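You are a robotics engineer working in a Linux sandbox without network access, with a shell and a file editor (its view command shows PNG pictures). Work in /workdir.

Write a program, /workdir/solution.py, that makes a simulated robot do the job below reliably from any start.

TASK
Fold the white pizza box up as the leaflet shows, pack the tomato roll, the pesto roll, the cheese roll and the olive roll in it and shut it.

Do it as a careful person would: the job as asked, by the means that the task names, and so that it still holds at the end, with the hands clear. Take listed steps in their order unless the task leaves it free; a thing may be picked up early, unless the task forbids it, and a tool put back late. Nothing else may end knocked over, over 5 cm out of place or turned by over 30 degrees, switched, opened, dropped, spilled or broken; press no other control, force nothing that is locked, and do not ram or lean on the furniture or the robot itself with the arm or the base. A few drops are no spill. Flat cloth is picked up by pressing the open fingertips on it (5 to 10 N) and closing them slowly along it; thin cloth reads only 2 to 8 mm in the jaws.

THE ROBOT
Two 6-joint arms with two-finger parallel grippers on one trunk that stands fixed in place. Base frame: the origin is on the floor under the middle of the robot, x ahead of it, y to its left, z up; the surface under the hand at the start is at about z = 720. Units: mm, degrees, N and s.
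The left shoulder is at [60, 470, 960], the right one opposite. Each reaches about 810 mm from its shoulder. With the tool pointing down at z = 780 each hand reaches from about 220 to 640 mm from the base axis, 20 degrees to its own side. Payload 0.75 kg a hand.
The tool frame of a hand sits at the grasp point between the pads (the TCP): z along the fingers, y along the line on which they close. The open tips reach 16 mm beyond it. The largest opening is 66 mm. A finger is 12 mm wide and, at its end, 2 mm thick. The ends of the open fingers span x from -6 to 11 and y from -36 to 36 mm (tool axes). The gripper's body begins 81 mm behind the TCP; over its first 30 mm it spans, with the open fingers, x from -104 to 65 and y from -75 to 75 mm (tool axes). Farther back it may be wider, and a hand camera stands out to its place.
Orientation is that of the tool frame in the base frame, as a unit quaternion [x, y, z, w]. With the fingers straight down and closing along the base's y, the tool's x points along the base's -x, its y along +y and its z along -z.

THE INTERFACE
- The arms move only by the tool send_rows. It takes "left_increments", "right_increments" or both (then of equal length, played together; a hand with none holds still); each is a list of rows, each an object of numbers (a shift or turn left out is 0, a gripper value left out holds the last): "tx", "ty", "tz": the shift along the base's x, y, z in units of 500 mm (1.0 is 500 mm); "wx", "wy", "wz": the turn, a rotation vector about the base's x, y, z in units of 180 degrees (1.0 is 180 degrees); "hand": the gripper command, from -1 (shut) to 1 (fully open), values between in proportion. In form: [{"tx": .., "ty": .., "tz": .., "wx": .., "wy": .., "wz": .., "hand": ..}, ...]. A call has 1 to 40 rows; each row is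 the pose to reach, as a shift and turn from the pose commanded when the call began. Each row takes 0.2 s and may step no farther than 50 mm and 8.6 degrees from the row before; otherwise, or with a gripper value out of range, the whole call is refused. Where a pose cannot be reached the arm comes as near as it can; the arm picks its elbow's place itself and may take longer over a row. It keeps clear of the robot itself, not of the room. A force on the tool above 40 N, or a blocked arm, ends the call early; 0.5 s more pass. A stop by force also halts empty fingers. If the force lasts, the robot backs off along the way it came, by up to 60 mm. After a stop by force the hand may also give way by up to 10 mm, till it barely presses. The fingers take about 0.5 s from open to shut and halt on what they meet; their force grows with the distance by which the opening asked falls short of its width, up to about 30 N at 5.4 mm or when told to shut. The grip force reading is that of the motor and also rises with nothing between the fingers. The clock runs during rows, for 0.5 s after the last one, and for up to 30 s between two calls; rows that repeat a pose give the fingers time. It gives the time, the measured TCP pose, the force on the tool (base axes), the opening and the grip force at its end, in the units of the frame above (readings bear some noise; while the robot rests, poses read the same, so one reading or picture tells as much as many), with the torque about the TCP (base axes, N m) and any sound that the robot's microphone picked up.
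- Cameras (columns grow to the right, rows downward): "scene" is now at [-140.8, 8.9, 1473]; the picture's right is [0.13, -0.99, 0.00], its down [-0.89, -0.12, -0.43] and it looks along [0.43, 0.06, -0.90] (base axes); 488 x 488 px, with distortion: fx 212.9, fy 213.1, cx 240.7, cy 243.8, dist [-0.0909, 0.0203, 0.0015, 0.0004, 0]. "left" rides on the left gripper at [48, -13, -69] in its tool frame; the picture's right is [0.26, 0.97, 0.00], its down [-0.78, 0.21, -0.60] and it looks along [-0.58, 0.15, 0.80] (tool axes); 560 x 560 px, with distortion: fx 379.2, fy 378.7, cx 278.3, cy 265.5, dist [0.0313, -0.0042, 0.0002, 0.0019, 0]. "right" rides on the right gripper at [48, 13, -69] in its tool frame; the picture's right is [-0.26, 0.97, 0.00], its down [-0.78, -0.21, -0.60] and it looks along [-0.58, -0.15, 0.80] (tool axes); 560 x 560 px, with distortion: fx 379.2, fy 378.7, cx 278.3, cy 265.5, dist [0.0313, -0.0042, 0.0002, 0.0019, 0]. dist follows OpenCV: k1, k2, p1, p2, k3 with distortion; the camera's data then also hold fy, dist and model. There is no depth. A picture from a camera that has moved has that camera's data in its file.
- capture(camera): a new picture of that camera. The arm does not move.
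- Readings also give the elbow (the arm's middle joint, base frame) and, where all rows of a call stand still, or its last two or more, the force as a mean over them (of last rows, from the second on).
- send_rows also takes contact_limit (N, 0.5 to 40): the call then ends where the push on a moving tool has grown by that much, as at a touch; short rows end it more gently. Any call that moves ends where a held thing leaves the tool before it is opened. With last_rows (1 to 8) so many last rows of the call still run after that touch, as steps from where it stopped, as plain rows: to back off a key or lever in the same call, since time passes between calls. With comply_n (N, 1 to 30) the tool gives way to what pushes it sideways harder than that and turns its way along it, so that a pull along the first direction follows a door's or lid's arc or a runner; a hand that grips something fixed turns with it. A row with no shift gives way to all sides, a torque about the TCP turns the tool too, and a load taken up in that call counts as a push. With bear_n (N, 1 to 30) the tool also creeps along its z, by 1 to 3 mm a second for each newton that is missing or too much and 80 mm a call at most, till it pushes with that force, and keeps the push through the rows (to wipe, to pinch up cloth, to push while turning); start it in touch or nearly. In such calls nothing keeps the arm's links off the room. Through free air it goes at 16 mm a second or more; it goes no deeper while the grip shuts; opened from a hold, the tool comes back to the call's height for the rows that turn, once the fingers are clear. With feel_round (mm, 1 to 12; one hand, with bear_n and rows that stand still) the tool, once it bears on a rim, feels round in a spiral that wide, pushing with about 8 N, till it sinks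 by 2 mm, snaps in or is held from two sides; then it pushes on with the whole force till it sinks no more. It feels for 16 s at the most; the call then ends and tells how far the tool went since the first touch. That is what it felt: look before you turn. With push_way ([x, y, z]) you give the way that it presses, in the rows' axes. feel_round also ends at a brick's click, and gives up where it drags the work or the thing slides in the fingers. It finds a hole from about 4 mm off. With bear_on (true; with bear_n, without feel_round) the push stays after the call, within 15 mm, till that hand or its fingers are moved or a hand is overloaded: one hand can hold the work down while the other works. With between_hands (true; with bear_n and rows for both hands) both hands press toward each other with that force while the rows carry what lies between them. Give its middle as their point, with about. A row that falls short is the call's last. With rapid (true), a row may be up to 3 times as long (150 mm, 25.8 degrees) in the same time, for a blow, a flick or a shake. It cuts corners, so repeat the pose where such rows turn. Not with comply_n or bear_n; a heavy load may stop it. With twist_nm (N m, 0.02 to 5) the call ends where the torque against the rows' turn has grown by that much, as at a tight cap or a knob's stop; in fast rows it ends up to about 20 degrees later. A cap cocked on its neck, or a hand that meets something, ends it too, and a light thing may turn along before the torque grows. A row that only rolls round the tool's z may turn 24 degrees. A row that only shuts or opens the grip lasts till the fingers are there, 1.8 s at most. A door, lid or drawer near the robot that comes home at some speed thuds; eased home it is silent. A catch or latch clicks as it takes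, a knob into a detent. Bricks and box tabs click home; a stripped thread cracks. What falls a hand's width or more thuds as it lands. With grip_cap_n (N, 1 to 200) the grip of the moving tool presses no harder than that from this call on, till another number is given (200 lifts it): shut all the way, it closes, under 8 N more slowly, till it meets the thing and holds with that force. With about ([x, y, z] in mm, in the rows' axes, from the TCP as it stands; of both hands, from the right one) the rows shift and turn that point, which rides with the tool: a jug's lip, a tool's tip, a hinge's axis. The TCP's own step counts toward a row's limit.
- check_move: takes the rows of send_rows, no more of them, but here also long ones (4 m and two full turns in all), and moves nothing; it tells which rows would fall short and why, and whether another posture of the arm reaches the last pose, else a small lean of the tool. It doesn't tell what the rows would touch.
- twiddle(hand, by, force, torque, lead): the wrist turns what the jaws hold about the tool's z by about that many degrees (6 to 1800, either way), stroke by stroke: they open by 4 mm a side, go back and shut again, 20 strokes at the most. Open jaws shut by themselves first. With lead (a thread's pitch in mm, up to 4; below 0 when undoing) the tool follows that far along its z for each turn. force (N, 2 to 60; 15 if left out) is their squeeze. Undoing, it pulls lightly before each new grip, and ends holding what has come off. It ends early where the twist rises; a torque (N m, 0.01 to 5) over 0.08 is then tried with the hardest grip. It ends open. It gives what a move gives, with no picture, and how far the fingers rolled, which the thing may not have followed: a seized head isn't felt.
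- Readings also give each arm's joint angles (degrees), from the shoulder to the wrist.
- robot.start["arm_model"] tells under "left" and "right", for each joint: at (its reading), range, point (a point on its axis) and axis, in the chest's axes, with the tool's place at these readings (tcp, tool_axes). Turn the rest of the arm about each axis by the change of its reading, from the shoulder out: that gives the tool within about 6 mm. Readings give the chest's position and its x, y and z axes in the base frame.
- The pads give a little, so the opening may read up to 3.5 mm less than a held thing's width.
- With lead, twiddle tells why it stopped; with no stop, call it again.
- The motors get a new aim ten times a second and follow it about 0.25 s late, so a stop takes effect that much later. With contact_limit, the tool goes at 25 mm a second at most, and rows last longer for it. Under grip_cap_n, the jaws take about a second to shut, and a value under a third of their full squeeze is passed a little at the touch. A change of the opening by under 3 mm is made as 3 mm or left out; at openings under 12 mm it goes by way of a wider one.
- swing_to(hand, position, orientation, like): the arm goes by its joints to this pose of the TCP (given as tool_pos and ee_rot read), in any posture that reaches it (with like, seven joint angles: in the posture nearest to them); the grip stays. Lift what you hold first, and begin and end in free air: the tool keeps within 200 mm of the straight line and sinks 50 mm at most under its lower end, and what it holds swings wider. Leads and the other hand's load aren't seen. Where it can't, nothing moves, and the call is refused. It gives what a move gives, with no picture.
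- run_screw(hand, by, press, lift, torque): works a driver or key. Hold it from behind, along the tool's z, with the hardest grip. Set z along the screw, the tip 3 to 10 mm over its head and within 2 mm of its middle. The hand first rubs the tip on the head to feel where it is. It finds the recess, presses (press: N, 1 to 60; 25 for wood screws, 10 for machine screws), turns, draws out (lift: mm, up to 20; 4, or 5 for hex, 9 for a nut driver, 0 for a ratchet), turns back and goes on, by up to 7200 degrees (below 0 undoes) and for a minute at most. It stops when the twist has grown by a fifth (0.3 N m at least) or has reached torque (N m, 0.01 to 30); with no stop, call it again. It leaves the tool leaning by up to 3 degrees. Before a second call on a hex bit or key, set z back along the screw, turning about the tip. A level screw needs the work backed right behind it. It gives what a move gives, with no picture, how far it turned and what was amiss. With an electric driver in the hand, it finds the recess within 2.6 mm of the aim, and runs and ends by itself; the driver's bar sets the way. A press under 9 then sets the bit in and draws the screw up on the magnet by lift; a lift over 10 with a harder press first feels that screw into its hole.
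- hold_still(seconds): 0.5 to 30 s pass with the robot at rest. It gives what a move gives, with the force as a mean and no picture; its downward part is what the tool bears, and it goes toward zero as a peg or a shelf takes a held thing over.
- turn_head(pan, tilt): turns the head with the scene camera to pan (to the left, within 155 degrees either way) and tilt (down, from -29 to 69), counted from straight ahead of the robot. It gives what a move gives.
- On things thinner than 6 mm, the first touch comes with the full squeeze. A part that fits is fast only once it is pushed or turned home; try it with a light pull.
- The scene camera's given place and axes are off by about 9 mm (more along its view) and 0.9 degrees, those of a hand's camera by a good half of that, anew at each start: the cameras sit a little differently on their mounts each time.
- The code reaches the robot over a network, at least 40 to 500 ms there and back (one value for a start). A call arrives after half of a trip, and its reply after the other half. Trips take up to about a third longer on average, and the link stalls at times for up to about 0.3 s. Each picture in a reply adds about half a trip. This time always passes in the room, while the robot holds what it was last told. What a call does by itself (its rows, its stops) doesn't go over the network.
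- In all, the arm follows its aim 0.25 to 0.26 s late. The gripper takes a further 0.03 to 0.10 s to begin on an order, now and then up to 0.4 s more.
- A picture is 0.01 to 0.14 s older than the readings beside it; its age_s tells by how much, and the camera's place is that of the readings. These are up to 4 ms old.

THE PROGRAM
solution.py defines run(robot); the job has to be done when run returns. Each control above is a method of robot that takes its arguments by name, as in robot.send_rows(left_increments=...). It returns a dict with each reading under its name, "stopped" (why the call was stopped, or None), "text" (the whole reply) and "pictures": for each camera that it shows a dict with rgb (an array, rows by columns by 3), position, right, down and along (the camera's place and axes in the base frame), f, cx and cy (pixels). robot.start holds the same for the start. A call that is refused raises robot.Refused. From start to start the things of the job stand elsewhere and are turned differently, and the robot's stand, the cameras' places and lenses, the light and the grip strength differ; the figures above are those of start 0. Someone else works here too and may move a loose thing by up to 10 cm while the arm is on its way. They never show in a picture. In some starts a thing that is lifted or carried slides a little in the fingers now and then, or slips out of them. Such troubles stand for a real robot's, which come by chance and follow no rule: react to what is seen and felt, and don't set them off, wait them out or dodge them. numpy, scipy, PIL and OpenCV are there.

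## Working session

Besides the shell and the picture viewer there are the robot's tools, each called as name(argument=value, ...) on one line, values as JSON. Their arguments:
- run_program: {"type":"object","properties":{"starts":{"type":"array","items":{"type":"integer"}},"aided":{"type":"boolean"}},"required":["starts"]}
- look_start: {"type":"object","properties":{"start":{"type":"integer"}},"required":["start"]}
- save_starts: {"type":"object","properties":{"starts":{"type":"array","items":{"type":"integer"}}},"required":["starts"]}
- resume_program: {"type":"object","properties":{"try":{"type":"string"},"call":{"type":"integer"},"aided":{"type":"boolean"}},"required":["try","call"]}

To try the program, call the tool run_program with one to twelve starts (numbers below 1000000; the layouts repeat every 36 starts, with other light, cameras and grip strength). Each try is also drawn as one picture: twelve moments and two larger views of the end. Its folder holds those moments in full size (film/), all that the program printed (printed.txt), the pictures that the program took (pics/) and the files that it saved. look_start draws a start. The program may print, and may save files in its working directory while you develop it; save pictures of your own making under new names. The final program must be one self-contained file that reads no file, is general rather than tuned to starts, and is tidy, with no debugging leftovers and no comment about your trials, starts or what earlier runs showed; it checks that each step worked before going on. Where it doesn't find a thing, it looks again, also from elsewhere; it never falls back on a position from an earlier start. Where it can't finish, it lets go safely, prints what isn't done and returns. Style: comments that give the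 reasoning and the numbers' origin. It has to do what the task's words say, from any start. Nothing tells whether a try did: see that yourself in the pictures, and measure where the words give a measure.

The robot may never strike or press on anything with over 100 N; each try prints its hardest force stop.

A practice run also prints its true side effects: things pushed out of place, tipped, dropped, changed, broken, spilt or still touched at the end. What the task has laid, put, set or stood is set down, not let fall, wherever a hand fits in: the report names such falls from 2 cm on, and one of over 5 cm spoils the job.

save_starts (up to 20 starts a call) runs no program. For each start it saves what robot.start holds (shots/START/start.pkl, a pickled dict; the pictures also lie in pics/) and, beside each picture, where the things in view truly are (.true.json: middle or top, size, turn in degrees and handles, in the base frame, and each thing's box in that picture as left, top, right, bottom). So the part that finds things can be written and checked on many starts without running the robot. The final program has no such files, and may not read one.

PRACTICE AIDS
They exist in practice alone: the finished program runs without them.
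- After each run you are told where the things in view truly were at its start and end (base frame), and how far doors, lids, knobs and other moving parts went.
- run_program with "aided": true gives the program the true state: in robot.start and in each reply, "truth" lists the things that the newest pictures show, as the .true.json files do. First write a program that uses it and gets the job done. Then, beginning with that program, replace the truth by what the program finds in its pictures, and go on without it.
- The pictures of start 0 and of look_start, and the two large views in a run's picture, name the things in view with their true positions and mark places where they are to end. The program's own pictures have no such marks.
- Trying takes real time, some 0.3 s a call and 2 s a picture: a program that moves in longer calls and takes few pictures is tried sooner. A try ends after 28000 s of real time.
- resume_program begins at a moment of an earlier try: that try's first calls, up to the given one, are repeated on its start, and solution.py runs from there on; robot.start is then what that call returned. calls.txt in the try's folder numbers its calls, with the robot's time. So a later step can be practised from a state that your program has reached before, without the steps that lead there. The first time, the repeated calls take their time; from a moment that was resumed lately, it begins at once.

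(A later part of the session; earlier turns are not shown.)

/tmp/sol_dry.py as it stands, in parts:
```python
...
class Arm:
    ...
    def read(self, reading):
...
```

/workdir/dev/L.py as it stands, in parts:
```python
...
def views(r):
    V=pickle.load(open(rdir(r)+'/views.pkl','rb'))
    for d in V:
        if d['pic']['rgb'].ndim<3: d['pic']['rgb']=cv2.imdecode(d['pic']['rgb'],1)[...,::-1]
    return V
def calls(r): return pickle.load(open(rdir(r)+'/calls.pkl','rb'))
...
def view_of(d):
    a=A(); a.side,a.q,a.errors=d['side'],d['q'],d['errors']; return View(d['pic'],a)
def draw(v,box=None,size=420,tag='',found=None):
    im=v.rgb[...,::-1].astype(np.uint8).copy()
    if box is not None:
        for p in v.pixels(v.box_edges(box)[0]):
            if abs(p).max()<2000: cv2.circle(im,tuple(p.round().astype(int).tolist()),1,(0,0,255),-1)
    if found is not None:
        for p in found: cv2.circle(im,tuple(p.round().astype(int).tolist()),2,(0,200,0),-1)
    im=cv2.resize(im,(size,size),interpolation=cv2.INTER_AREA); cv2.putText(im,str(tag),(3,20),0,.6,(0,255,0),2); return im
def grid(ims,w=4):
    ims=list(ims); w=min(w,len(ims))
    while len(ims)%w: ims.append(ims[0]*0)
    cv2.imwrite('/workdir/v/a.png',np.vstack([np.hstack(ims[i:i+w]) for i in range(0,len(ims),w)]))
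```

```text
truly, at the end (base frame, mm): white pizza box left back ear middle [350.0, 350.0, 747.0], turned to 89.5 degrees (shut 90.0, open 0.0); white pizza box back wall middle [421.0, 353.0, 747.0], turned to 87.6 degrees (shut 90.0, open 0.0); white pizza box lid middle [420.0, 265.0, 769.0], turned to 94.5 degrees (shut 90.0, open 0.0); white pizza box left lid wing middle [325.0, 264.0, 749.0], turned to 88.0 degrees (shut 90.0, open 0.0); white pizza box left side middle [321.0, 259.0, 747.0], turned to 89.6 degrees (shut 90.0, open 0.0); white pizza box right lid wing middle [515.0, 262.0, 749.0], turned to 88.0 degrees (shut 90.0, open 0.0); white pizza box right side middle [519.0, 257.0, 747.0], turned to 89.7 degrees (shut 90.0, open 0.0); white pizza box wall top middle [419.0, 167.0, 773.0], turned to 88.5 degrees (shut 90.0, open 0.0); white pizza box lid flap middle [419.0, 176.0, 745.0], turned to 85.3 degrees (shut 90.0, open 0.0); white pizza box inner wall middle [419.0, 171.0, 748.0], turned to 90.7 degrees (shut 90.0, open 0.0); white pizza box front wall middle [419.0, 164.0, 747.0], turned to 89.4 degrees (shut 90.0, open 0.0)
truly, parts that move: white pizza box left front ear turns from 90 (shut) to 0 (open) degrees: -0 at the start, -26.8 to 154.8 on the way, 89.6 at the end; white pizza box left side turns from 90 (shut) to 0 (open) degrees: 0 at the start, 0 to 147.2 on the way, 89.6 at the end; white pizza box front wall turns from 90 (shut) to 0 (open) degrees: -0 at the start, -0.8 to 90.6 on the way, 89.4 at the end; white pizza box wall top turns from 90 (shut) to 0 (open) degrees: -0 at the start, -0.1 to 97.4 on the way, 88.5 at the end; white pizza box inner wall turns from 90 (shut) to 0 (open) degrees: -0 at the start, -0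 to 109.1 on the way, 90.7 at the end; white pizza box left back ear turns from 90 (shut) to 0 (open) degrees: 0 at the start, -27.2 to 155.2 on the way, 89.5 at the end; white pizza box back wall turns from 90 (shut) to 0 (open) degrees: -0 at the start, -0.7 to 90.5 on the way, 87.6 at the end; white pizza box right front ear turns from 90 (shut) to 0 (open) degrees: -0 at the start, -27.8 to 151.3 on the way, 89.6 at the end
END

start 3061: the program ran to its end; ended at 1126 s after 592 calls; force stops 0; side effects: none; picture: runs/125_start3061/film.png
truly, at the start (base frame, mm): white pizza box middle [388.0, 190.0, 721.0], turned 5.0 degrees; tomato roll middle [343.0, -262.0, 742.0], turned -176.0 degrees; white pizza box inside top [388.0, 192.0, 723.0], turned 5.0 degrees; pesto roll middle [433.0, -256.0, 742.0], turned -96.0 degrees; cheese roll middle [337.0, -166.0, 742.0], turned -16.0 degrees; olive roll middle [427.0, -160.0, 742.0], turned 64.0 degrees; white pizza box front wall middle [399.0, 71.0, 721.0], turned to -0.0 degrees (shut 90.0, open 0.0); white pizza box wall top middle [402.0, 42.0, 721.0], turned to -0.0 degrees (shut 90.0, open 0.0); white pizza box left front ear middle [275.0, 59.0, 721.0], turned to -0.0 degrees (shut 90.0, open 0.0); white pizza box inner wall middle [404.0, 14.0, 721.0], turned to -0.0 degrees (shut 90.0, open 0.0); white pizza box left side middle [264.0, 179.0, 721.0], turned to 0.0 degrees (shut 90.0, open 0.0); white pizza box right front ear middle [523.0, 82.0, 721.0], turned to -0.0 degrees (shut 90.0, open 0.0); serving board middle [385.0, -211.0, 726.0], turned -176.0 degrees; white pizza box right side middle [513.0, 201.0, 721.0], turned to 0.0 degrees (shut 90.0, open 0.0);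 white pizza box back wall middle [378.0, 309.0, 721.0], turned to -0.0 degrees (shut 90.0, open 0.0); white pizza box left back ear middle [254.0, 298.0, 721.0], turned to 0.0 degrees (shut 90.0, open 0.0)
truly, at the end (base frame, mm): white pizza box middle [417.0, 27.0, 721.0], turned -1.0 degrees; serving board middle [387.0, -207.0, 726.0], turned -176.0 degrees; white pizza box left back ear middle [347.0, 118.0, 747.0], turned to 89.5 degrees (shut 90.0, open 0.0); teal gym shorts middle [659.0, -324.0, 754.0], its own corners (two of the hem, then the upper outer ends) [[613.0, -314.0, 721.0], [622.0, -443.0, 721.0], [726.0, -442.0, 725.0], [752.0, -294.0, 722.0]], the middle of its top edge [679.0, -400.0, 721.0], 18% lying open; white pizza box back wall middle [418.0, 122.0, 747.0], turned to 87.6 degrees (shut 90.0, open 0.0)
truly, parts that move: white pizza box front wall turns from 90 (shut) to 0 (open) degrees: -0 at the start, -2.8 to 90.7 on the way, 89.4 at the end; white pizza box wall top turns from 90 (shut) to 0 (open) degrees: -0 at the start, -0.1 to 97 on the way, 87 at the end; white pizza box left front ear turns from 90 (shut) to 0 (open) degrees: -0 at the start, -22.4 to 153.1 on the way, 89.6 at the end; white pizza box inner wall turns from 90 (shut) to 0 (open) degrees: -0 at the start, -0.1 to 109.3 on the way, 92.2 at the end; white pizza box left side turns from 90 (shut) to 0 (open) degrees: 0 at the start, 0 to 145.6 on the way, 89.6 at the end; white pizza box right front ear turns from 90 (shut) to 0 (open) degrees: -0 at the start, -26.3 to 150.7 on the way, 89.6 at the end; white pizza box right side turns from 90 (shut) to 0 (open) degrees: 0 at the start, 0 to 147.1 on the way, 89.7 at the end; white pizza box back wall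 turns from 90 (shut) to 0 (open) degrees: -0 at the start, -0.9 to 90.5 on the way, 87.6 at the end
END

start 3063: the program ran to its end; ended at 1352 s after 577 calls; force stops 1, the hardest at 45 N; side effects: none; picture: runs/125_start3063/film.png
truly, at the start (base frame, mm): white pizza box middle [356.0, 199.0, 721.0], turned -27.0 degrees; tomato roll middle [274.0, -241.0, 742.0], turned 101.0 degrees; white pizza box inside top [357.0, 200.0, 723.0], turned -27.0 degrees; pesto roll middle [292.0, -329.0, 742.0], turned -179.0 degrees; cheese roll middle [368.0, -223.0, 742.0], turned -99.0 degrees; olive roll middle [386.0, -311.0, 742.0], turned -19.0 degrees; white pizza box right front ear middle [412.0, 35.0, 721.0], turned to -0.0 degrees (shut 90.0, open 0.0); white pizza box wall top middle [288.0, 67.0, 721.0], turned to -0.0 degrees (shut 90.0, open 0.0); serving board middle [330.0, -276.0, 726.0], turned 101.0 degrees; white pizza box inner wall middle [275.0, 42.0, 721.0], turned to -0.0 degrees (shut 90.0, open 0.0); white pizza box front wall middle [301.0, 93.0, 721.0], turned to -0.0 degrees (shut 90.0, open 0.0); teal gym shorts middle [659.0, -324.0, 754.0], its own corners (two of the hem, then the upper outer ends) [[613.0, -314.0, 721.0], [622.0, -443.0, 721.0], [726.0, -442.0, 725.0], [752.0, -294.0, 722.0]], the middle of its top edge [679.0, -400.0, 721.0], 18% lying open; white pizza box right side middle [467.0, 142.0, 721.0], turned to 0.0 degrees (shut 90.0, open 0.0); white pizza box left side middle [245.0, 256.0, 721.0], turned to 0.0 degrees (shut 90.0, open 0.0); white pizza box right back ear middle [521.0, 248.0, 721.0], turned to 0.0 degrees (shut 90.0, open 0.0); white pizza box back wall middle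 [411.0, 305.0, 721.0], turned to -0.0 degrees (shut 90.0, open 0.0)
truly, at the end (base frame, mm): white pizza box middle [426.0, 14.0, 721.0], turned -1.0 degrees; serving board middle [330.0, -276.0, 726.0], turned 101.0 degrees; teal gym shorts middle [659.0, -324.0, 754.0], its own corners (two of the hem, then the upper outer ends) [[613.0, -314.0, 721.0], [622.0, -443.0, 721.0], [726.0, -442.0, 725.0], [752.0, -294.0, 722.0]], the middle of its top edge [679.0, -400.0, 721.0], 18% lying open
truly, parts that move: white pizza box right front ear turns from 90 (shut) to 0 (open) degrees: -0 at the start, -38.4 to 157.5 on the way, 89.6 at the end; white pizza box wall top turns from 90 (shut) to 0 (open) degrees: -0 at the start, -0.2 to 97.4 on the way, 89.2 at the end; white pizza box inner wall turns from 90 (shut) to 0 (open) degrees: -0 at the start, -0 to 109.2 on the way, 90 at the end; white pizza box front wall turns from 90 (shut) to 0 (open) degrees: -0 at the start, -1.2 to 91.4 on the way, 89.4 at the end; white pizza box right side turns from 90 (shut) to 0 (open) degrees: 0 at the start, 0 to 150.7 on the way, 89.9 at the end; white pizza box left side turns from 90 (shut) to 0 (open) degrees: 0 at the start, 0 to 144.3 on the way, 89.5 at the end; white pizza box right back ear turns from 90 (shut) to 0 (open) degrees: 0 at the start, -38.9 to 155.3 on the way, 90.1 at the end; white pizza box back wall turns from 90 (shut) to 0 (open) degrees: -0 at the start, -0.6 to 90.5 on the way, 87.5 at the end
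END

start 3065: the program ran to its end; ended at 1342 s after 592 calls; force stops 2, the hardest at 46 N; side effects: none; picture: runs/125_start3065/film.png
truly, at the start (base frame, mm): white pizza box middle [475.0, 231.0, 721.0], turned -15.0 degrees; tomato roll middle [432.0, -131.0, 742.0], turned 129.0 degrees; white pizza box inside top [476.0, 233.0, 723.0], turned -15.0 degrees; pesto roll middle [489.0, -200.0, 742.0], turned -151.0 degrees; cheese roll middle [506.0, -70.0, 742.0], turned -71.0 degrees; olive roll middle [563.0, -139.0, 742.0], turned 9.0 degrees; white pizza box left front ear middle [324.0, 147.0, 721.0], turned to -0.0 degrees (shut 90.0, open 0.0); white pizza box left side middle [355.0, 263.0, 721.0], turned to 0.0 degrees (shut 90.0, open 0.0); white pizza box front wall middle [444.0, 115.0, 721.0], turned to -0.0 degrees (shut 90.0, open 0.0); white pizza box wall top middle [437.0, 87.0, 721.0], turned to -0.0 degrees (shut 90.0, open 0.0); white pizza box inner wall middle [430.0, 60.0, 721.0], turned to -0.0 degrees (shut 90.0, open 0.0); serving board middle [497.0, -135.0, 726.0], turned 129.0 degrees; white pizza box left back ear middle [386.0, 378.0, 721.0], turned to 0.0 degrees (shut 90.0, open 0.0); white pizza box right front ear middle [565.0, 83.0, 721.0], turned to -0.0 degrees (shut 90.0, open 0.0); white pizza box back wall middle [506.0, 347.0, 721.0], turned to -0.0 degrees (shut 90.0, open 0.0); white pizza box right side middle [596.0, 199.0, 721.0], turned to 0.0 degrees (shut 90.0, open 0.0)
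truly, at the end (base frame, mm): white pizza box middle [415.0, 136.0, 721.0], turned 0.0 degrees; white pizza box back wall middle [416.0, 231.0, 747.0], turned to 87.6 degrees (shut 90.0, open 0.0); white pizza box lid middle [415.0, 143.0, 769.0], turned to 94.5 degrees (shut 90.0, open 0.0); white pizza box left lid wing middle [320.0, 141.0, 749.0], turned to 88.0 degrees (shut 90.0, open 0.0); white pizza box left side middle [316.0, 137.0, 747.0], turned to 89.6 degrees (shut 90.0, open 0.0)
truly, parts that move: white pizza box left front ear turns from 90 (shut) to 0 (open) degrees: -0 at the start, -19.7 to 154 on the way, 89.6 at the end; white pizza box left side turns from 90 (shut) to 0 (open) degrees: 0 at the start, 0 to 144.6 on the way, 89.6 at the end; white pizza box front wall turns from 90 (shut) to 0 (open) degrees: -0 at the start, -1 to 90.5 on the way, 89.4 at the end; white pizza box wall top turns from 90 (shut) to 0 (open) degrees: -0 at the start, -0.2 to 97.8 on the way, 87.3 at the end; white pizza box inner wall turns from 90 (shut) to 0 (open) degrees: -0 at the start, -0 to 108 on the way, 91.8 at the end; white pizza box left back ear turns from 90 (shut) to 0 (open) degrees: 0 at the start, -20.1 to 155.8 on the way, 89.5 at the end; white pizza box right front ear turns from 90 (shut) to 0 (open) degrees: -0 at the start, -34.8 to 149.3 on the way, 89.6 at the end; white pizza box back wall turns from 90 (shut) to 0 (open) degrees: -0 at the start, -1.2 to 90.5 on the way, 87.6 at the end
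END

start 3066: the program ran to its end; ended at 1226 s after 597 calls; force stops 3, the hardest at 47 N; side effects: none; picture: runs/125_start3066/film.png
truly, at the start (base frame, mm): white pizza box middle [422.0, 221.0, 721.0], turned 16.0 degrees; tomato roll middle [261.0, -94.0, 742.0], turned 93.0 degrees; white pizza box inside top [422.0, 222.0, 723.0], turned 16.0 degrees; pesto roll middle [265.0, -184.0, 742.0], turned 173.0 degrees; cheese roll middle [357.0, -90.0, 742.0], turned -107.0 degrees; olive roll middle [361.0, -180.0, 742.0], turned -27.0 degrees; serving board middle [311.0, -137.0, 726.0], turned 93.0 degrees; white pizza box left front ear middle [337.0, 70.0, 721.0], turned to -0.0 degrees (shut 90.0, open 0.0); white pizza box left side middle [303.0, 185.0, 721.0], turned to 0.0 degrees (shut 90.0, open 0.0); white pizza box front wall middle [456.0, 106.0, 721.0], turned to -0.0 degrees (shut 90.0, open 0.0); white pizza box wall top middle [464.0, 78.0, 721.0], turned to -0.0 degrees (shut 90.0, open 0.0); white pizza box inner wall middle [472.0, 51.0, 721.0], turned to -0.0 degrees (shut 90.0, open 0.0); white pizza box left back ear middle [269.0, 300.0, 721.0], turned to 0.0 degrees (shut 90.0, open 0.0); white pizza box back wall middle [388.0, 336.0, 721.0], turned to -0.0 degrees (shut 90.0, open 0.0); white pizza box right front ear middle [576.0, 141.0, 721.0], turned to -0.0 degrees (shut 90.0, open 0.0); white pizza box right side middle [542.0, 256.0, 721.0], turned to 0.0 degrees (shut 90.0, open 0.0)
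truly, at the end (base frame, mm): white pizza box middle [421.0, 100.0, 721.0], turned 0.0 degrees; white pizza box back wall middle [421.0, 195.0, 747.0], turned to 87.6 degrees (shut 90.0, open 0.0); serving board middle [314.0, -139.0, 726.0], turned 92.0 degrees; white pizza box lid middle [421.0, 107.0, 769.0], turned to 94.5 degrees (shut 90.0, open 0.0)
truly, parts that move: white pizza box left front ear turns from 90 (shut) to 0 (open) degrees: -0 at the start, -25.4 to 150.3 on the way, 89.6 at the end; white pizza box left side turns from 90 (shut) to 0 (open) degrees: 0 at the start, 0 to 146.7 on the way, 89.7 at the end; white pizza box front wall turns from 90 (shut) to 0 (open) degrees: -0 at the start, -1.8 to 90.8 on the way, 89.4 at the end; white pizza box wall top turns from 90 (shut) to 0 (open) degrees: -0 at the start, -0.1 to 97.1 on the way, 88.2 at the end; white pizza box inner wall turns from 90 (shut) to 0 (open) degrees: -0 at the start, -0 to 109.3 on the way, 91 at the end; white pizza box left back ear turns from 90 (shut) to 0 (open) degrees: 0 at the start, -25.7 to 155.7 on the way, 89.5 at the end; white pizza box back wall turns from 90 (shut) to 0 (open) degrees: -0 at the start, -0.6 to 90.5 on the way, 87.6 at the end; white pizza box right front ear turns from 90 (shut) to 0 (open) degrees: -0 at the start, -27.8 to 150.7 on the way, 89.6 at the end
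END

start 3068: the program ran to its end; ended at 1258 s after 606 calls; force stops 1, the hardest at 40 N; side effects: none; picture: runs/125_start3068/film.png
truly, at the start (base frame, mm): white pizza box middle [421.0, 351.0, 721.0], turned -11.0 degrees; tomato roll middle [512.0, -45.0, 742.0], turned -7.0 degrees; white pizza box inside top [422.0, 353.0, 723.0], turned -11.0 degrees; pesto roll middle [422.0, -33.0, 742.0], turned 73.0 degrees; cheese roll middle [499.0, -140.0, 742.0], turned 153.0 degrees; olive roll middle [410.0, -128.0, 742.0], turned -127.0 degrees; white pizza box front wall middle [398.0, 234.0, 721.0], turned to -0.0 degrees (shut 90.0, open 0.0); white pizza box wall top middle [393.0, 205.0, 721.0], turned to -0.0 degrees (shut 90.0, open 0.0); white pizza box inner wall middle [387.0, 178.0, 721.0], turned to -0.0 degrees (shut 90.0, open 0.0); white pizza box left front ear middle [276.0, 258.0, 721.0], turned to -0.0 degrees (shut 90.0, open 0.0); white pizza box right front ear middle [520.0, 209.0, 721.0], turned to -0.0 degrees (shut 90.0, open 0.0); white pizza box left side middle [299.0, 375.0, 721.0], turned to 0.0 degrees (shut 90.0, open 0.0); white pizza box right side middle [544.0, 327.0, 721.0], turned to 0.0 degrees (shut 90.0, open 0.0); white pizza box back wall middle [445.0, 469.0, 721.0], turned to -0.0 degrees (shut 90.0, open 0.0); white pizza box left back ear middle [322.0, 492.0, 721.0], turned to 0.0 degrees (shut 90.0, open 0.0); white pizza box right back ear middle [567.0, 444.0, 721.0], turned to 0.0 degrees (shut 90.0, open 0.0)
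truly, at the end (base frame, mm): white pizza box middle [422.0, 166.0, 721.0], turned -1.0 degrees; white pizza box left back ear middle [352.0, 258.0, 747.0], turned to 89.5 degrees (shut 90.0, open 0.0); white pizza box back wall middle [423.0, 261.0, 747.0], turned to 87.6 degrees (shut 90.0, open 0.0); white pizza box lid middle [422.0, 173.0, 769.0], turned to 94.5 degrees (shut 90.0, open 0.0); white pizza box left lid wing middle [327.0, 171.0, 749.0], turned to 88.0 degrees (shut 90.0, open 0.0); white pizza box left side middle [323.0, 167.0, 747.0], turned to 89.6 degrees (shut 90.0, open 0.0); white pizza box right lid wing middle [517.0, 169.0, 749.0], turned to 88.0 degrees (shut 90.0, open 0.0); white pizza box right side middle [521.0, 165.0, 747.0], turned to 90.0 degrees (shut 90.0, open 0.0)
truly, parts that move: white pizza box front wall turns from 90 (shut) to 0 (open) degrees: -0 at the start, -2.7 to 90.8 on the way, 89.4 at the end; white pizza box wall top turns from 90 (shut) to 0 (open) degrees: -0 at the start, -0.1 to 97.8 on the way, 87.4 at the end; white pizza box inner wall turns from 90 (shut) to 0 (open) degrees: -0 at the start, -0 to 109.2 on the way, 91.8 at the end; white pizza box left front ear turns from 90 (shut) to 0 (open) degrees: -0 at the start, -11 to 154.2 on the way, 89.6 at the end; white pizza box right front ear turns from 90 (shut) to 0 (open) degrees: -0 at the start, -43.5 to 156.2 on the way, 89.6 at the end; white pizza box left side turns from 90 (shut) to 0 (open) degrees: 0 at the start, 0 to 141.3 on the way, 89.6 at the end; white pizza box right side turns from 90 (shut) to 0 (open) degrees: 0 at the start, 0 to 152 on the way, 90 at the end; white pizza box back wall turns from 90 (shut) to 0 (open) degrees: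 -0 at the start, -0.5 to 90.5 on the way, 87.6 at the end
END

start 3070: the program ran to its end; ended at 1332 s after 584 calls; force stops 2, the hardest at 41 N; side effects: none; picture: runs/125_start3070/film.png
truly, at the start (base frame, mm): white pizza box middle [367.0, 192.0, 721.0], turned 19.0 degrees; tomato roll middle [368.0, -88.0, 742.0], turned 78.0 degrees; white pizza box inside top [366.0, 193.0, 723.0], turned 19.0 degrees; pesto roll middle [350.0, -176.0, 742.0], turned 158.0 degrees; cheese roll middle [462.0, -107.0, 742.0], turned -122.0 degrees; olive roll middle [444.0, -195.0, 742.0], turned -42.0 degrees; serving board middle [406.0, -142.0, 726.0], turned 78.0 degrees; white pizza box right side middle [485.0, 233.0, 721.0], turned to 0.0 degrees (shut 90.0, open 0.0); white pizza box back wall middle [328.0, 305.0, 721.0], turned to -0.0 degrees (shut 90.0, open 0.0); white pizza box front wall middle [406.0, 79.0, 721.0], turned to -0.0 degrees (shut 90.0, open 0.0); white pizza box right back ear middle [445.0, 345.0, 721.0], turned to 0.0 degrees (shut 90.0, open 0.0); white pizza box left side middle [249.0, 151.0, 721.0], turned to 0.0 degrees (shut 90.0, open 0.0); white pizza box left front ear middle [289.0, 38.0, 721.0], turned to -0.0 degrees (shut 90.0, open 0.0); white pizza box right front ear middle [524.0, 119.0, 721.0], turned to -0.0 degrees (shut 90.0, open 0.0); white pizza box wall top middle [416.0, 51.0, 721.0], turned to -0.0 degrees (shut 90.0, open 0.0); white pizza box inner wall middle [425.0, 24.0, 721.0], turned to -0.0 degrees (shut 90.0, open 0.0)
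truly, at the end (base frame, mm): white pizza box middle [414.0, 116.0, 721.0], turned -1.0 degrees; white pizza box back wall middle [415.0, 211.0, 747.0], turned to 87.6 degrees (shut 90.0, open 0.0); white pizza box lid middle [414.0, 123.0, 769.0], turned to 94.5 degrees (shut 90.0, open 0.0); white pizza box left lid wing middle [319.0, 121.0, 749.0], turned to 88.0 degrees (shut 90.0, open 0.0); serving board middle [414.0, -143.0, 726.0], turned 79.0 degrees; white pizza box left side middle [315.0, 117.0, 747.0], turned to 89.6 degrees (shut 90.0, open 0.0)
truly, parts that move: white pizza box right side turns from 90 (shut) to 0 (open) degrees: 0 at the start, 0 to 149 on the way, 89.8 at the end; white pizza box back wall turns from 90 (shut) to 0 (open) degrees: -0 at the start, -0.4 to 90.5 on the way, 87.6 at the end; white pizza box front wall turns from 90 (shut) to 0 (open) degrees: -0 at the start, -1.5 to 90.8 on the way, 89.4 at the end; white pizza box right back ear turns from 90 (shut) to 0 (open) degrees: 0 at the start, -32.2 to 153.9 on the way, 89.5 at the end; white pizza box left side turns from 90 (shut) to 0 (open) degrees: 0 at the start, 0 to 145.3 on the way, 89.6 at the end; white pizza box left front ear turns from 90 (shut) to 0 (open) degrees: -0 at the start, -21.4 to 154.7 on the way, 89.6 at the end; white pizza box right front ear turns from 90 (shut) to 0 (open) degrees: -0 at the start, -31.7 to 151 on the way, 89.6 at the end; white pizza box wall top turns from 90 (shut) to 0 (open) degrees: -0 at the start, -0.2 to 96.7 on the way, 87.8 at the end
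END

start 3072: the program ran to its end; ended at 1368 s after 592 calls; force stops 0; side effects: none; picture: runs/125_start3072/film.png
truly, at the start (base frame, mm): white pizza box middle [446.0, 328.0, 721.0], turned 4.0 degrees; tomato roll middle [420.0, -83.0, 742.0], turned -173.0 degrees; white pizza box inside top [446.0, 330.0, 723.0], turned 4.0 degrees; pesto roll middle [509.0, -72.0, 742.0], turned -93.0 degrees; cheese roll middle [408.0, 12.0, 742.0], turned -13.0 degrees; olive roll middle [498.0, 23.0, 742.0], turned 67.0 degrees; white pizza box back wall middle [438.0, 448.0, 721.0], turned to -0.0 degrees (shut 90.0, open 0.0); white pizza box left side middle [321.0, 320.0, 721.0], turned to 0.0 degrees (shut 90.0, open 0.0); white pizza box front wall middle [454.0, 209.0, 721.0], turned to -0.0 degrees (shut 90.0, open 0.0); white pizza box right side middle [570.0, 336.0, 721.0], turned to 0.0 degrees (shut 90.0, open 0.0); white pizza box left back ear middle [314.0, 439.0, 721.0], turned to 0.0 degrees (shut 90.0, open 0.0); white pizza box wall top middle [455.0, 180.0, 721.0], turned to -0.0 degrees (shut 90.0, open 0.0); white pizza box left front ear middle [329.0, 200.0, 721.0], turned to -0.0 degrees (shut 90.0, open 0.0); white pizza box right back ear middle [562.0, 455.0, 721.0], turned to 0.0 degrees (shut 90.0, open 0.0); white pizza box inner wall middle [457.0, 152.0, 721.0], turned to -0.0 degrees (shut 90.0, open 0.0); white pizza box right front ear middle [578.0, 217.0, 721.0], turned to -0.0 degrees (shut 90.0, open 0.0)
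truly, at the end (base frame, mm): white pizza box middle [422.0, 212.0, 721.0], turned -2.0 degrees; white pizza box back wall middle [425.0, 307.0, 747.0], turned to 87.6 degrees (shut 90.0, open 0.0); white pizza box lid middle [422.0, 219.0, 769.0], turned to 94.5 degrees (shut 90.0, open 0.0); white pizza box left lid wing middle [327.0, 220.0, 749.0], turned to 88.0 degrees (shut 90.0, open 0.0); white pizza box left side middle [323.0, 216.0, 747.0], turned to 89.6 degrees (shut 90.0, open 0.0); white pizza box right lid wing middle [517.0, 213.0, 749.0], turned to 88.0 degrees (shut 90.0, open 0.0); white pizza box right side middle [521.0, 209.0, 747.0], turned to 89.7 degrees (shut 90.0, open 0.0); white pizza box wall top middle [419.0, 121.0, 773.0], turned to 89.5 degrees (shut 90.0, open 0.0); white pizza box left front ear middle [349.0, 124.0, 747.0], turned to 89.6 degrees (shut 90.0, open 0.0); white pizza box lid flap middle [419.0, 130.0, 745.0], turned to 85.3 degrees (shut 90.0, open 0.0)
truly, parts that move: white pizza box back wall turns from 90 (shut) to 0 (open) degrees: -0 at the start, -0.8 to 90.5 on the way, 87.6 at the end; white pizza box left side turns from 90 (shut) to 0 (open) degrees: 0 at the start, 0 to 145.7 on the way, 89.6 at the end; white pizza box front wall turns from 90 (shut) to 0 (open) degrees: -0 at the start, -0.9 to 90.5 on the way, 89.4 at the end; white pizza box right side turns from 90 (shut) to 0 (open) degrees: 0 at the start, 0 to 148.6 on the way, 89.7 at the end; white pizza box left back ear turns from 90 (shut) to 0 (open) degrees: 0 at the start, -22.8 to 155.8 on the way, 89.5 at the end; white pizza box wall top turns from 90 (shut) to 0 (open) degrees: -0 at the start, -0.1 to 97.7 on the way, 89.5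 at the end; white pizza box left front ear turns from 90 (shut) to 0 (open) degrees: -0 at the start, -22.5 to 149.1 on the way, 89.6 at the end; white pizza box right back ear turns from 90 (shut) to 0 (open) degrees: 0 at the start, -30.5 to 154.6 on the way, 89.5 at the end
END

start 3074: the program ran to its end; ended at 1261 s after 639 calls; force stops 2, the hardest at 40 N; side effects: none; picture: runs/125_start3074/film.png
truly, at the start (base frame, mm): white pizza box middle [457.0, 262.0, 721.0], turned -20.0 degrees; tomato roll middle [409.0, -182.0, 742.0], turned -180.0 degrees; white pizza box inside top [457.0, 263.0, 723.0], turned -20.0 degrees; pesto roll middle [499.0, -182.0, 742.0], turned -100.0 degrees; cheese roll middle [409.0, -86.0, 742.0], turned -20.0 degrees; olive roll middle [499.0, -86.0, 742.0], turned 60.0 degrees; white pizza box front wall middle [415.0, 149.0, 721.0], turned to -0.0 degrees (shut 90.0, open 0.0); white pizza box wall top middle [405.0, 122.0, 721.0], turned to -0.0 degrees (shut 90.0, open 0.0); white pizza box inner wall middle [395.0, 96.0, 721.0], turned to -0.0 degrees (shut 90.0, open 0.0); white pizza box left front ear middle [298.0, 192.0, 721.0], turned to -0.0 degrees (shut 90.0, open 0.0); white pizza box left side middle [340.0, 305.0, 721.0], turned to 0.0 degrees (shut 90.0, open 0.0); white pizza box right front ear middle [532.0, 106.0, 721.0], turned to -0.0 degrees (shut 90.0, open 0.0); serving board middle [454.0, -134.0, 726.0], turned -180.0 degrees; white pizza box right side middle [574.0, 219.0, 721.0], turned to 0.0 degrees (shut 90.0, open 0.0); white pizza box back wall middle [498.0, 374.0, 721.0], turned to -0.0 degrees (shut 90.0, open 0.0); white pizza box left back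 ear middle [381.0, 417.0, 721.0], turned to 0.0 degrees (shut 90.0, open 0.0)
truly, at the end (base frame, mm): white pizza box middle [418.0, 95.0, 721.0], turned -1.0 degrees; white pizza box back wall middle [420.0, 190.0, 747.0], turned to 87.6 degrees (shut 90.0, open 0.0)
truly, parts that move: white pizza box front wall turns from 90 (shut) to 0 (open) degrees: -0 at the start, -1 to 90.8 on the way, 89.4 at the end; white pizza box wall top turns from 90 (shut) to 0 (open) degrees: -0 at the start, -0.1 to 97.1 on the way, 89.1 at the end; white pizza box inner wall turns from 90 (shut) to 0 (open) degrees: -0 at the start, -0.1 to 109 on the way, 90.1 at the end; white pizza box left front ear turns from 90 (shut) to 0 (open) degrees: -0 at the start, -27.8 to 151.7 on the way, 89.6 at the end; white pizza box left side turns from 90 (shut) to 0 (open) degrees: 0 at the start, 0 to 148 on the way, 89.6 at the end; white pizza box right front ear turns from 90 (shut) to 0 (open) degrees: -0 at the start, -32.7 to 150.3 on the way, 89.6 at the end; white pizza box right side turns from 90 (shut) to 0 (open) degrees: 0 at the start, 0 to 149.3 on the way, 89.8 at the end; white pizza box back wall turns from 90 (shut) to 0 (open) degrees: -0 at the start, -0.8 to 90.5 on the way, 87.6 at the end
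END
```

```bash
cd /workdir && bash dev/stat 125; grep -c survey_box runs/125_*/log.txt | tr '\n' ' '; cat > /tmp/a.py <<'E'
exec(open('/workdir/dev/L.py').read())
ims=[]
for r in sorted(glob.glob('/workdir/runs/125_start*')):
    V=views('125:'+r[-4:]); C={c[0]:c for c in calls('125:'+r[-4:])}
    n0=min(n for n,c in C.items() if 'close_lid' in c[3]); n1=max(n for n,c in C.items() if 'close_lid' in c[3])
    a=[d for d in V if d['n']<n0 and d['side']=='right'][-1]; b=[d for d in V if d['n']>n1 and d['side']=='right'][0]
    ims+=[draw(view_of(a),None,240,r[-4:]),draw(view_of(b),None,240)]
grid(ims,6)
E
python3 /tmp/a.py
```

```text
3046:  FS18 FS88 FFE-15 NS18 e e e e IW8 IW16 R LF16 ll WG87 WG92 LF79 m m m m C L90 BW96 
3059:  FS16 FS89 FFE-15 NS15 e e e e IW5 IW14 R LF18 ll WG88 WG89 LF79 m m m m C L92 BW87 
3060:  FS15 FS88 FFE-15 NS17 e e e e IW6 IW13 R LF16 ll WG87 WG90 LF78 m m m m m C L94 BW87 
3061:  FS11 FS87 FFE-13 NS16 e e e e IW5 IW12 R LF16 ll WG87 WG89 LF79 m m m m C L91 BW90 
3063:  FS12 FS90 FFE-18 NS16 e e e e IW2 IW11 R LF4 LF16 ll WG88 WG89 LF78 m m m m C L94 BW88 
3065:  FS17 FS89 FFE-17 NS13 e e e e IW6 IW14 R LF16 ll WG88 WG87 LF77 m m m m C L96 BW89 
3066:  FS18 FS88 FFE-12 NS8 NS12 e e e e IW6 IW13 R LF14 ll WG87 WG92 LF79 m m m m C L95 BW86 
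3068:  FS15 FS91 FFE-20 NS12 e e e e IW9 IW15 R LF17 ll WG87 WG89 LF78 m m m m C L94 BW86 
3070:  FS19 FS88 FFE-15 NS13 e e e e IW7 IW12 R LF17 ll WG87 WG90 LF79 m m m m C L93 BW88 
3072:  FS15 FS89 FFE-16 NS17 e e e e IW8 IW14 R LF16 ll WG87 WG90 LF79 m m m m C L93 BW88 
3074:  FS7 FS16 FS89 FFE-15 NS13 e e e e IW4 IW13 R LF16 ll WG87 WG87 LF78 m m m m m C L93 BW88 
3082:  FS10 FS19 FS87 FFE-15 NS3 NS14 e e e e IW7 IW14 R LF0 LF13 ll WG87 WG87 LF78 m m m m C L76 BW103 
runs/125_start3046/log.txt:1 runs/125_start3059/log.txt:1 runs/125_start3060/log.txt:1 runs/125_start3061/log.txt:1 runs/125_start3063/log.txt:1 runs/125_start3065/log.txt:1 runs/125_start3066/log.txt:1 runs/125_start3068/log.txt:1 runs/125_start3070/log.txt:1 runs/125_start3072/log.txt:1 runs/125_start3074/log.txt:1 runs/125_start3082/log.txt:1 
```

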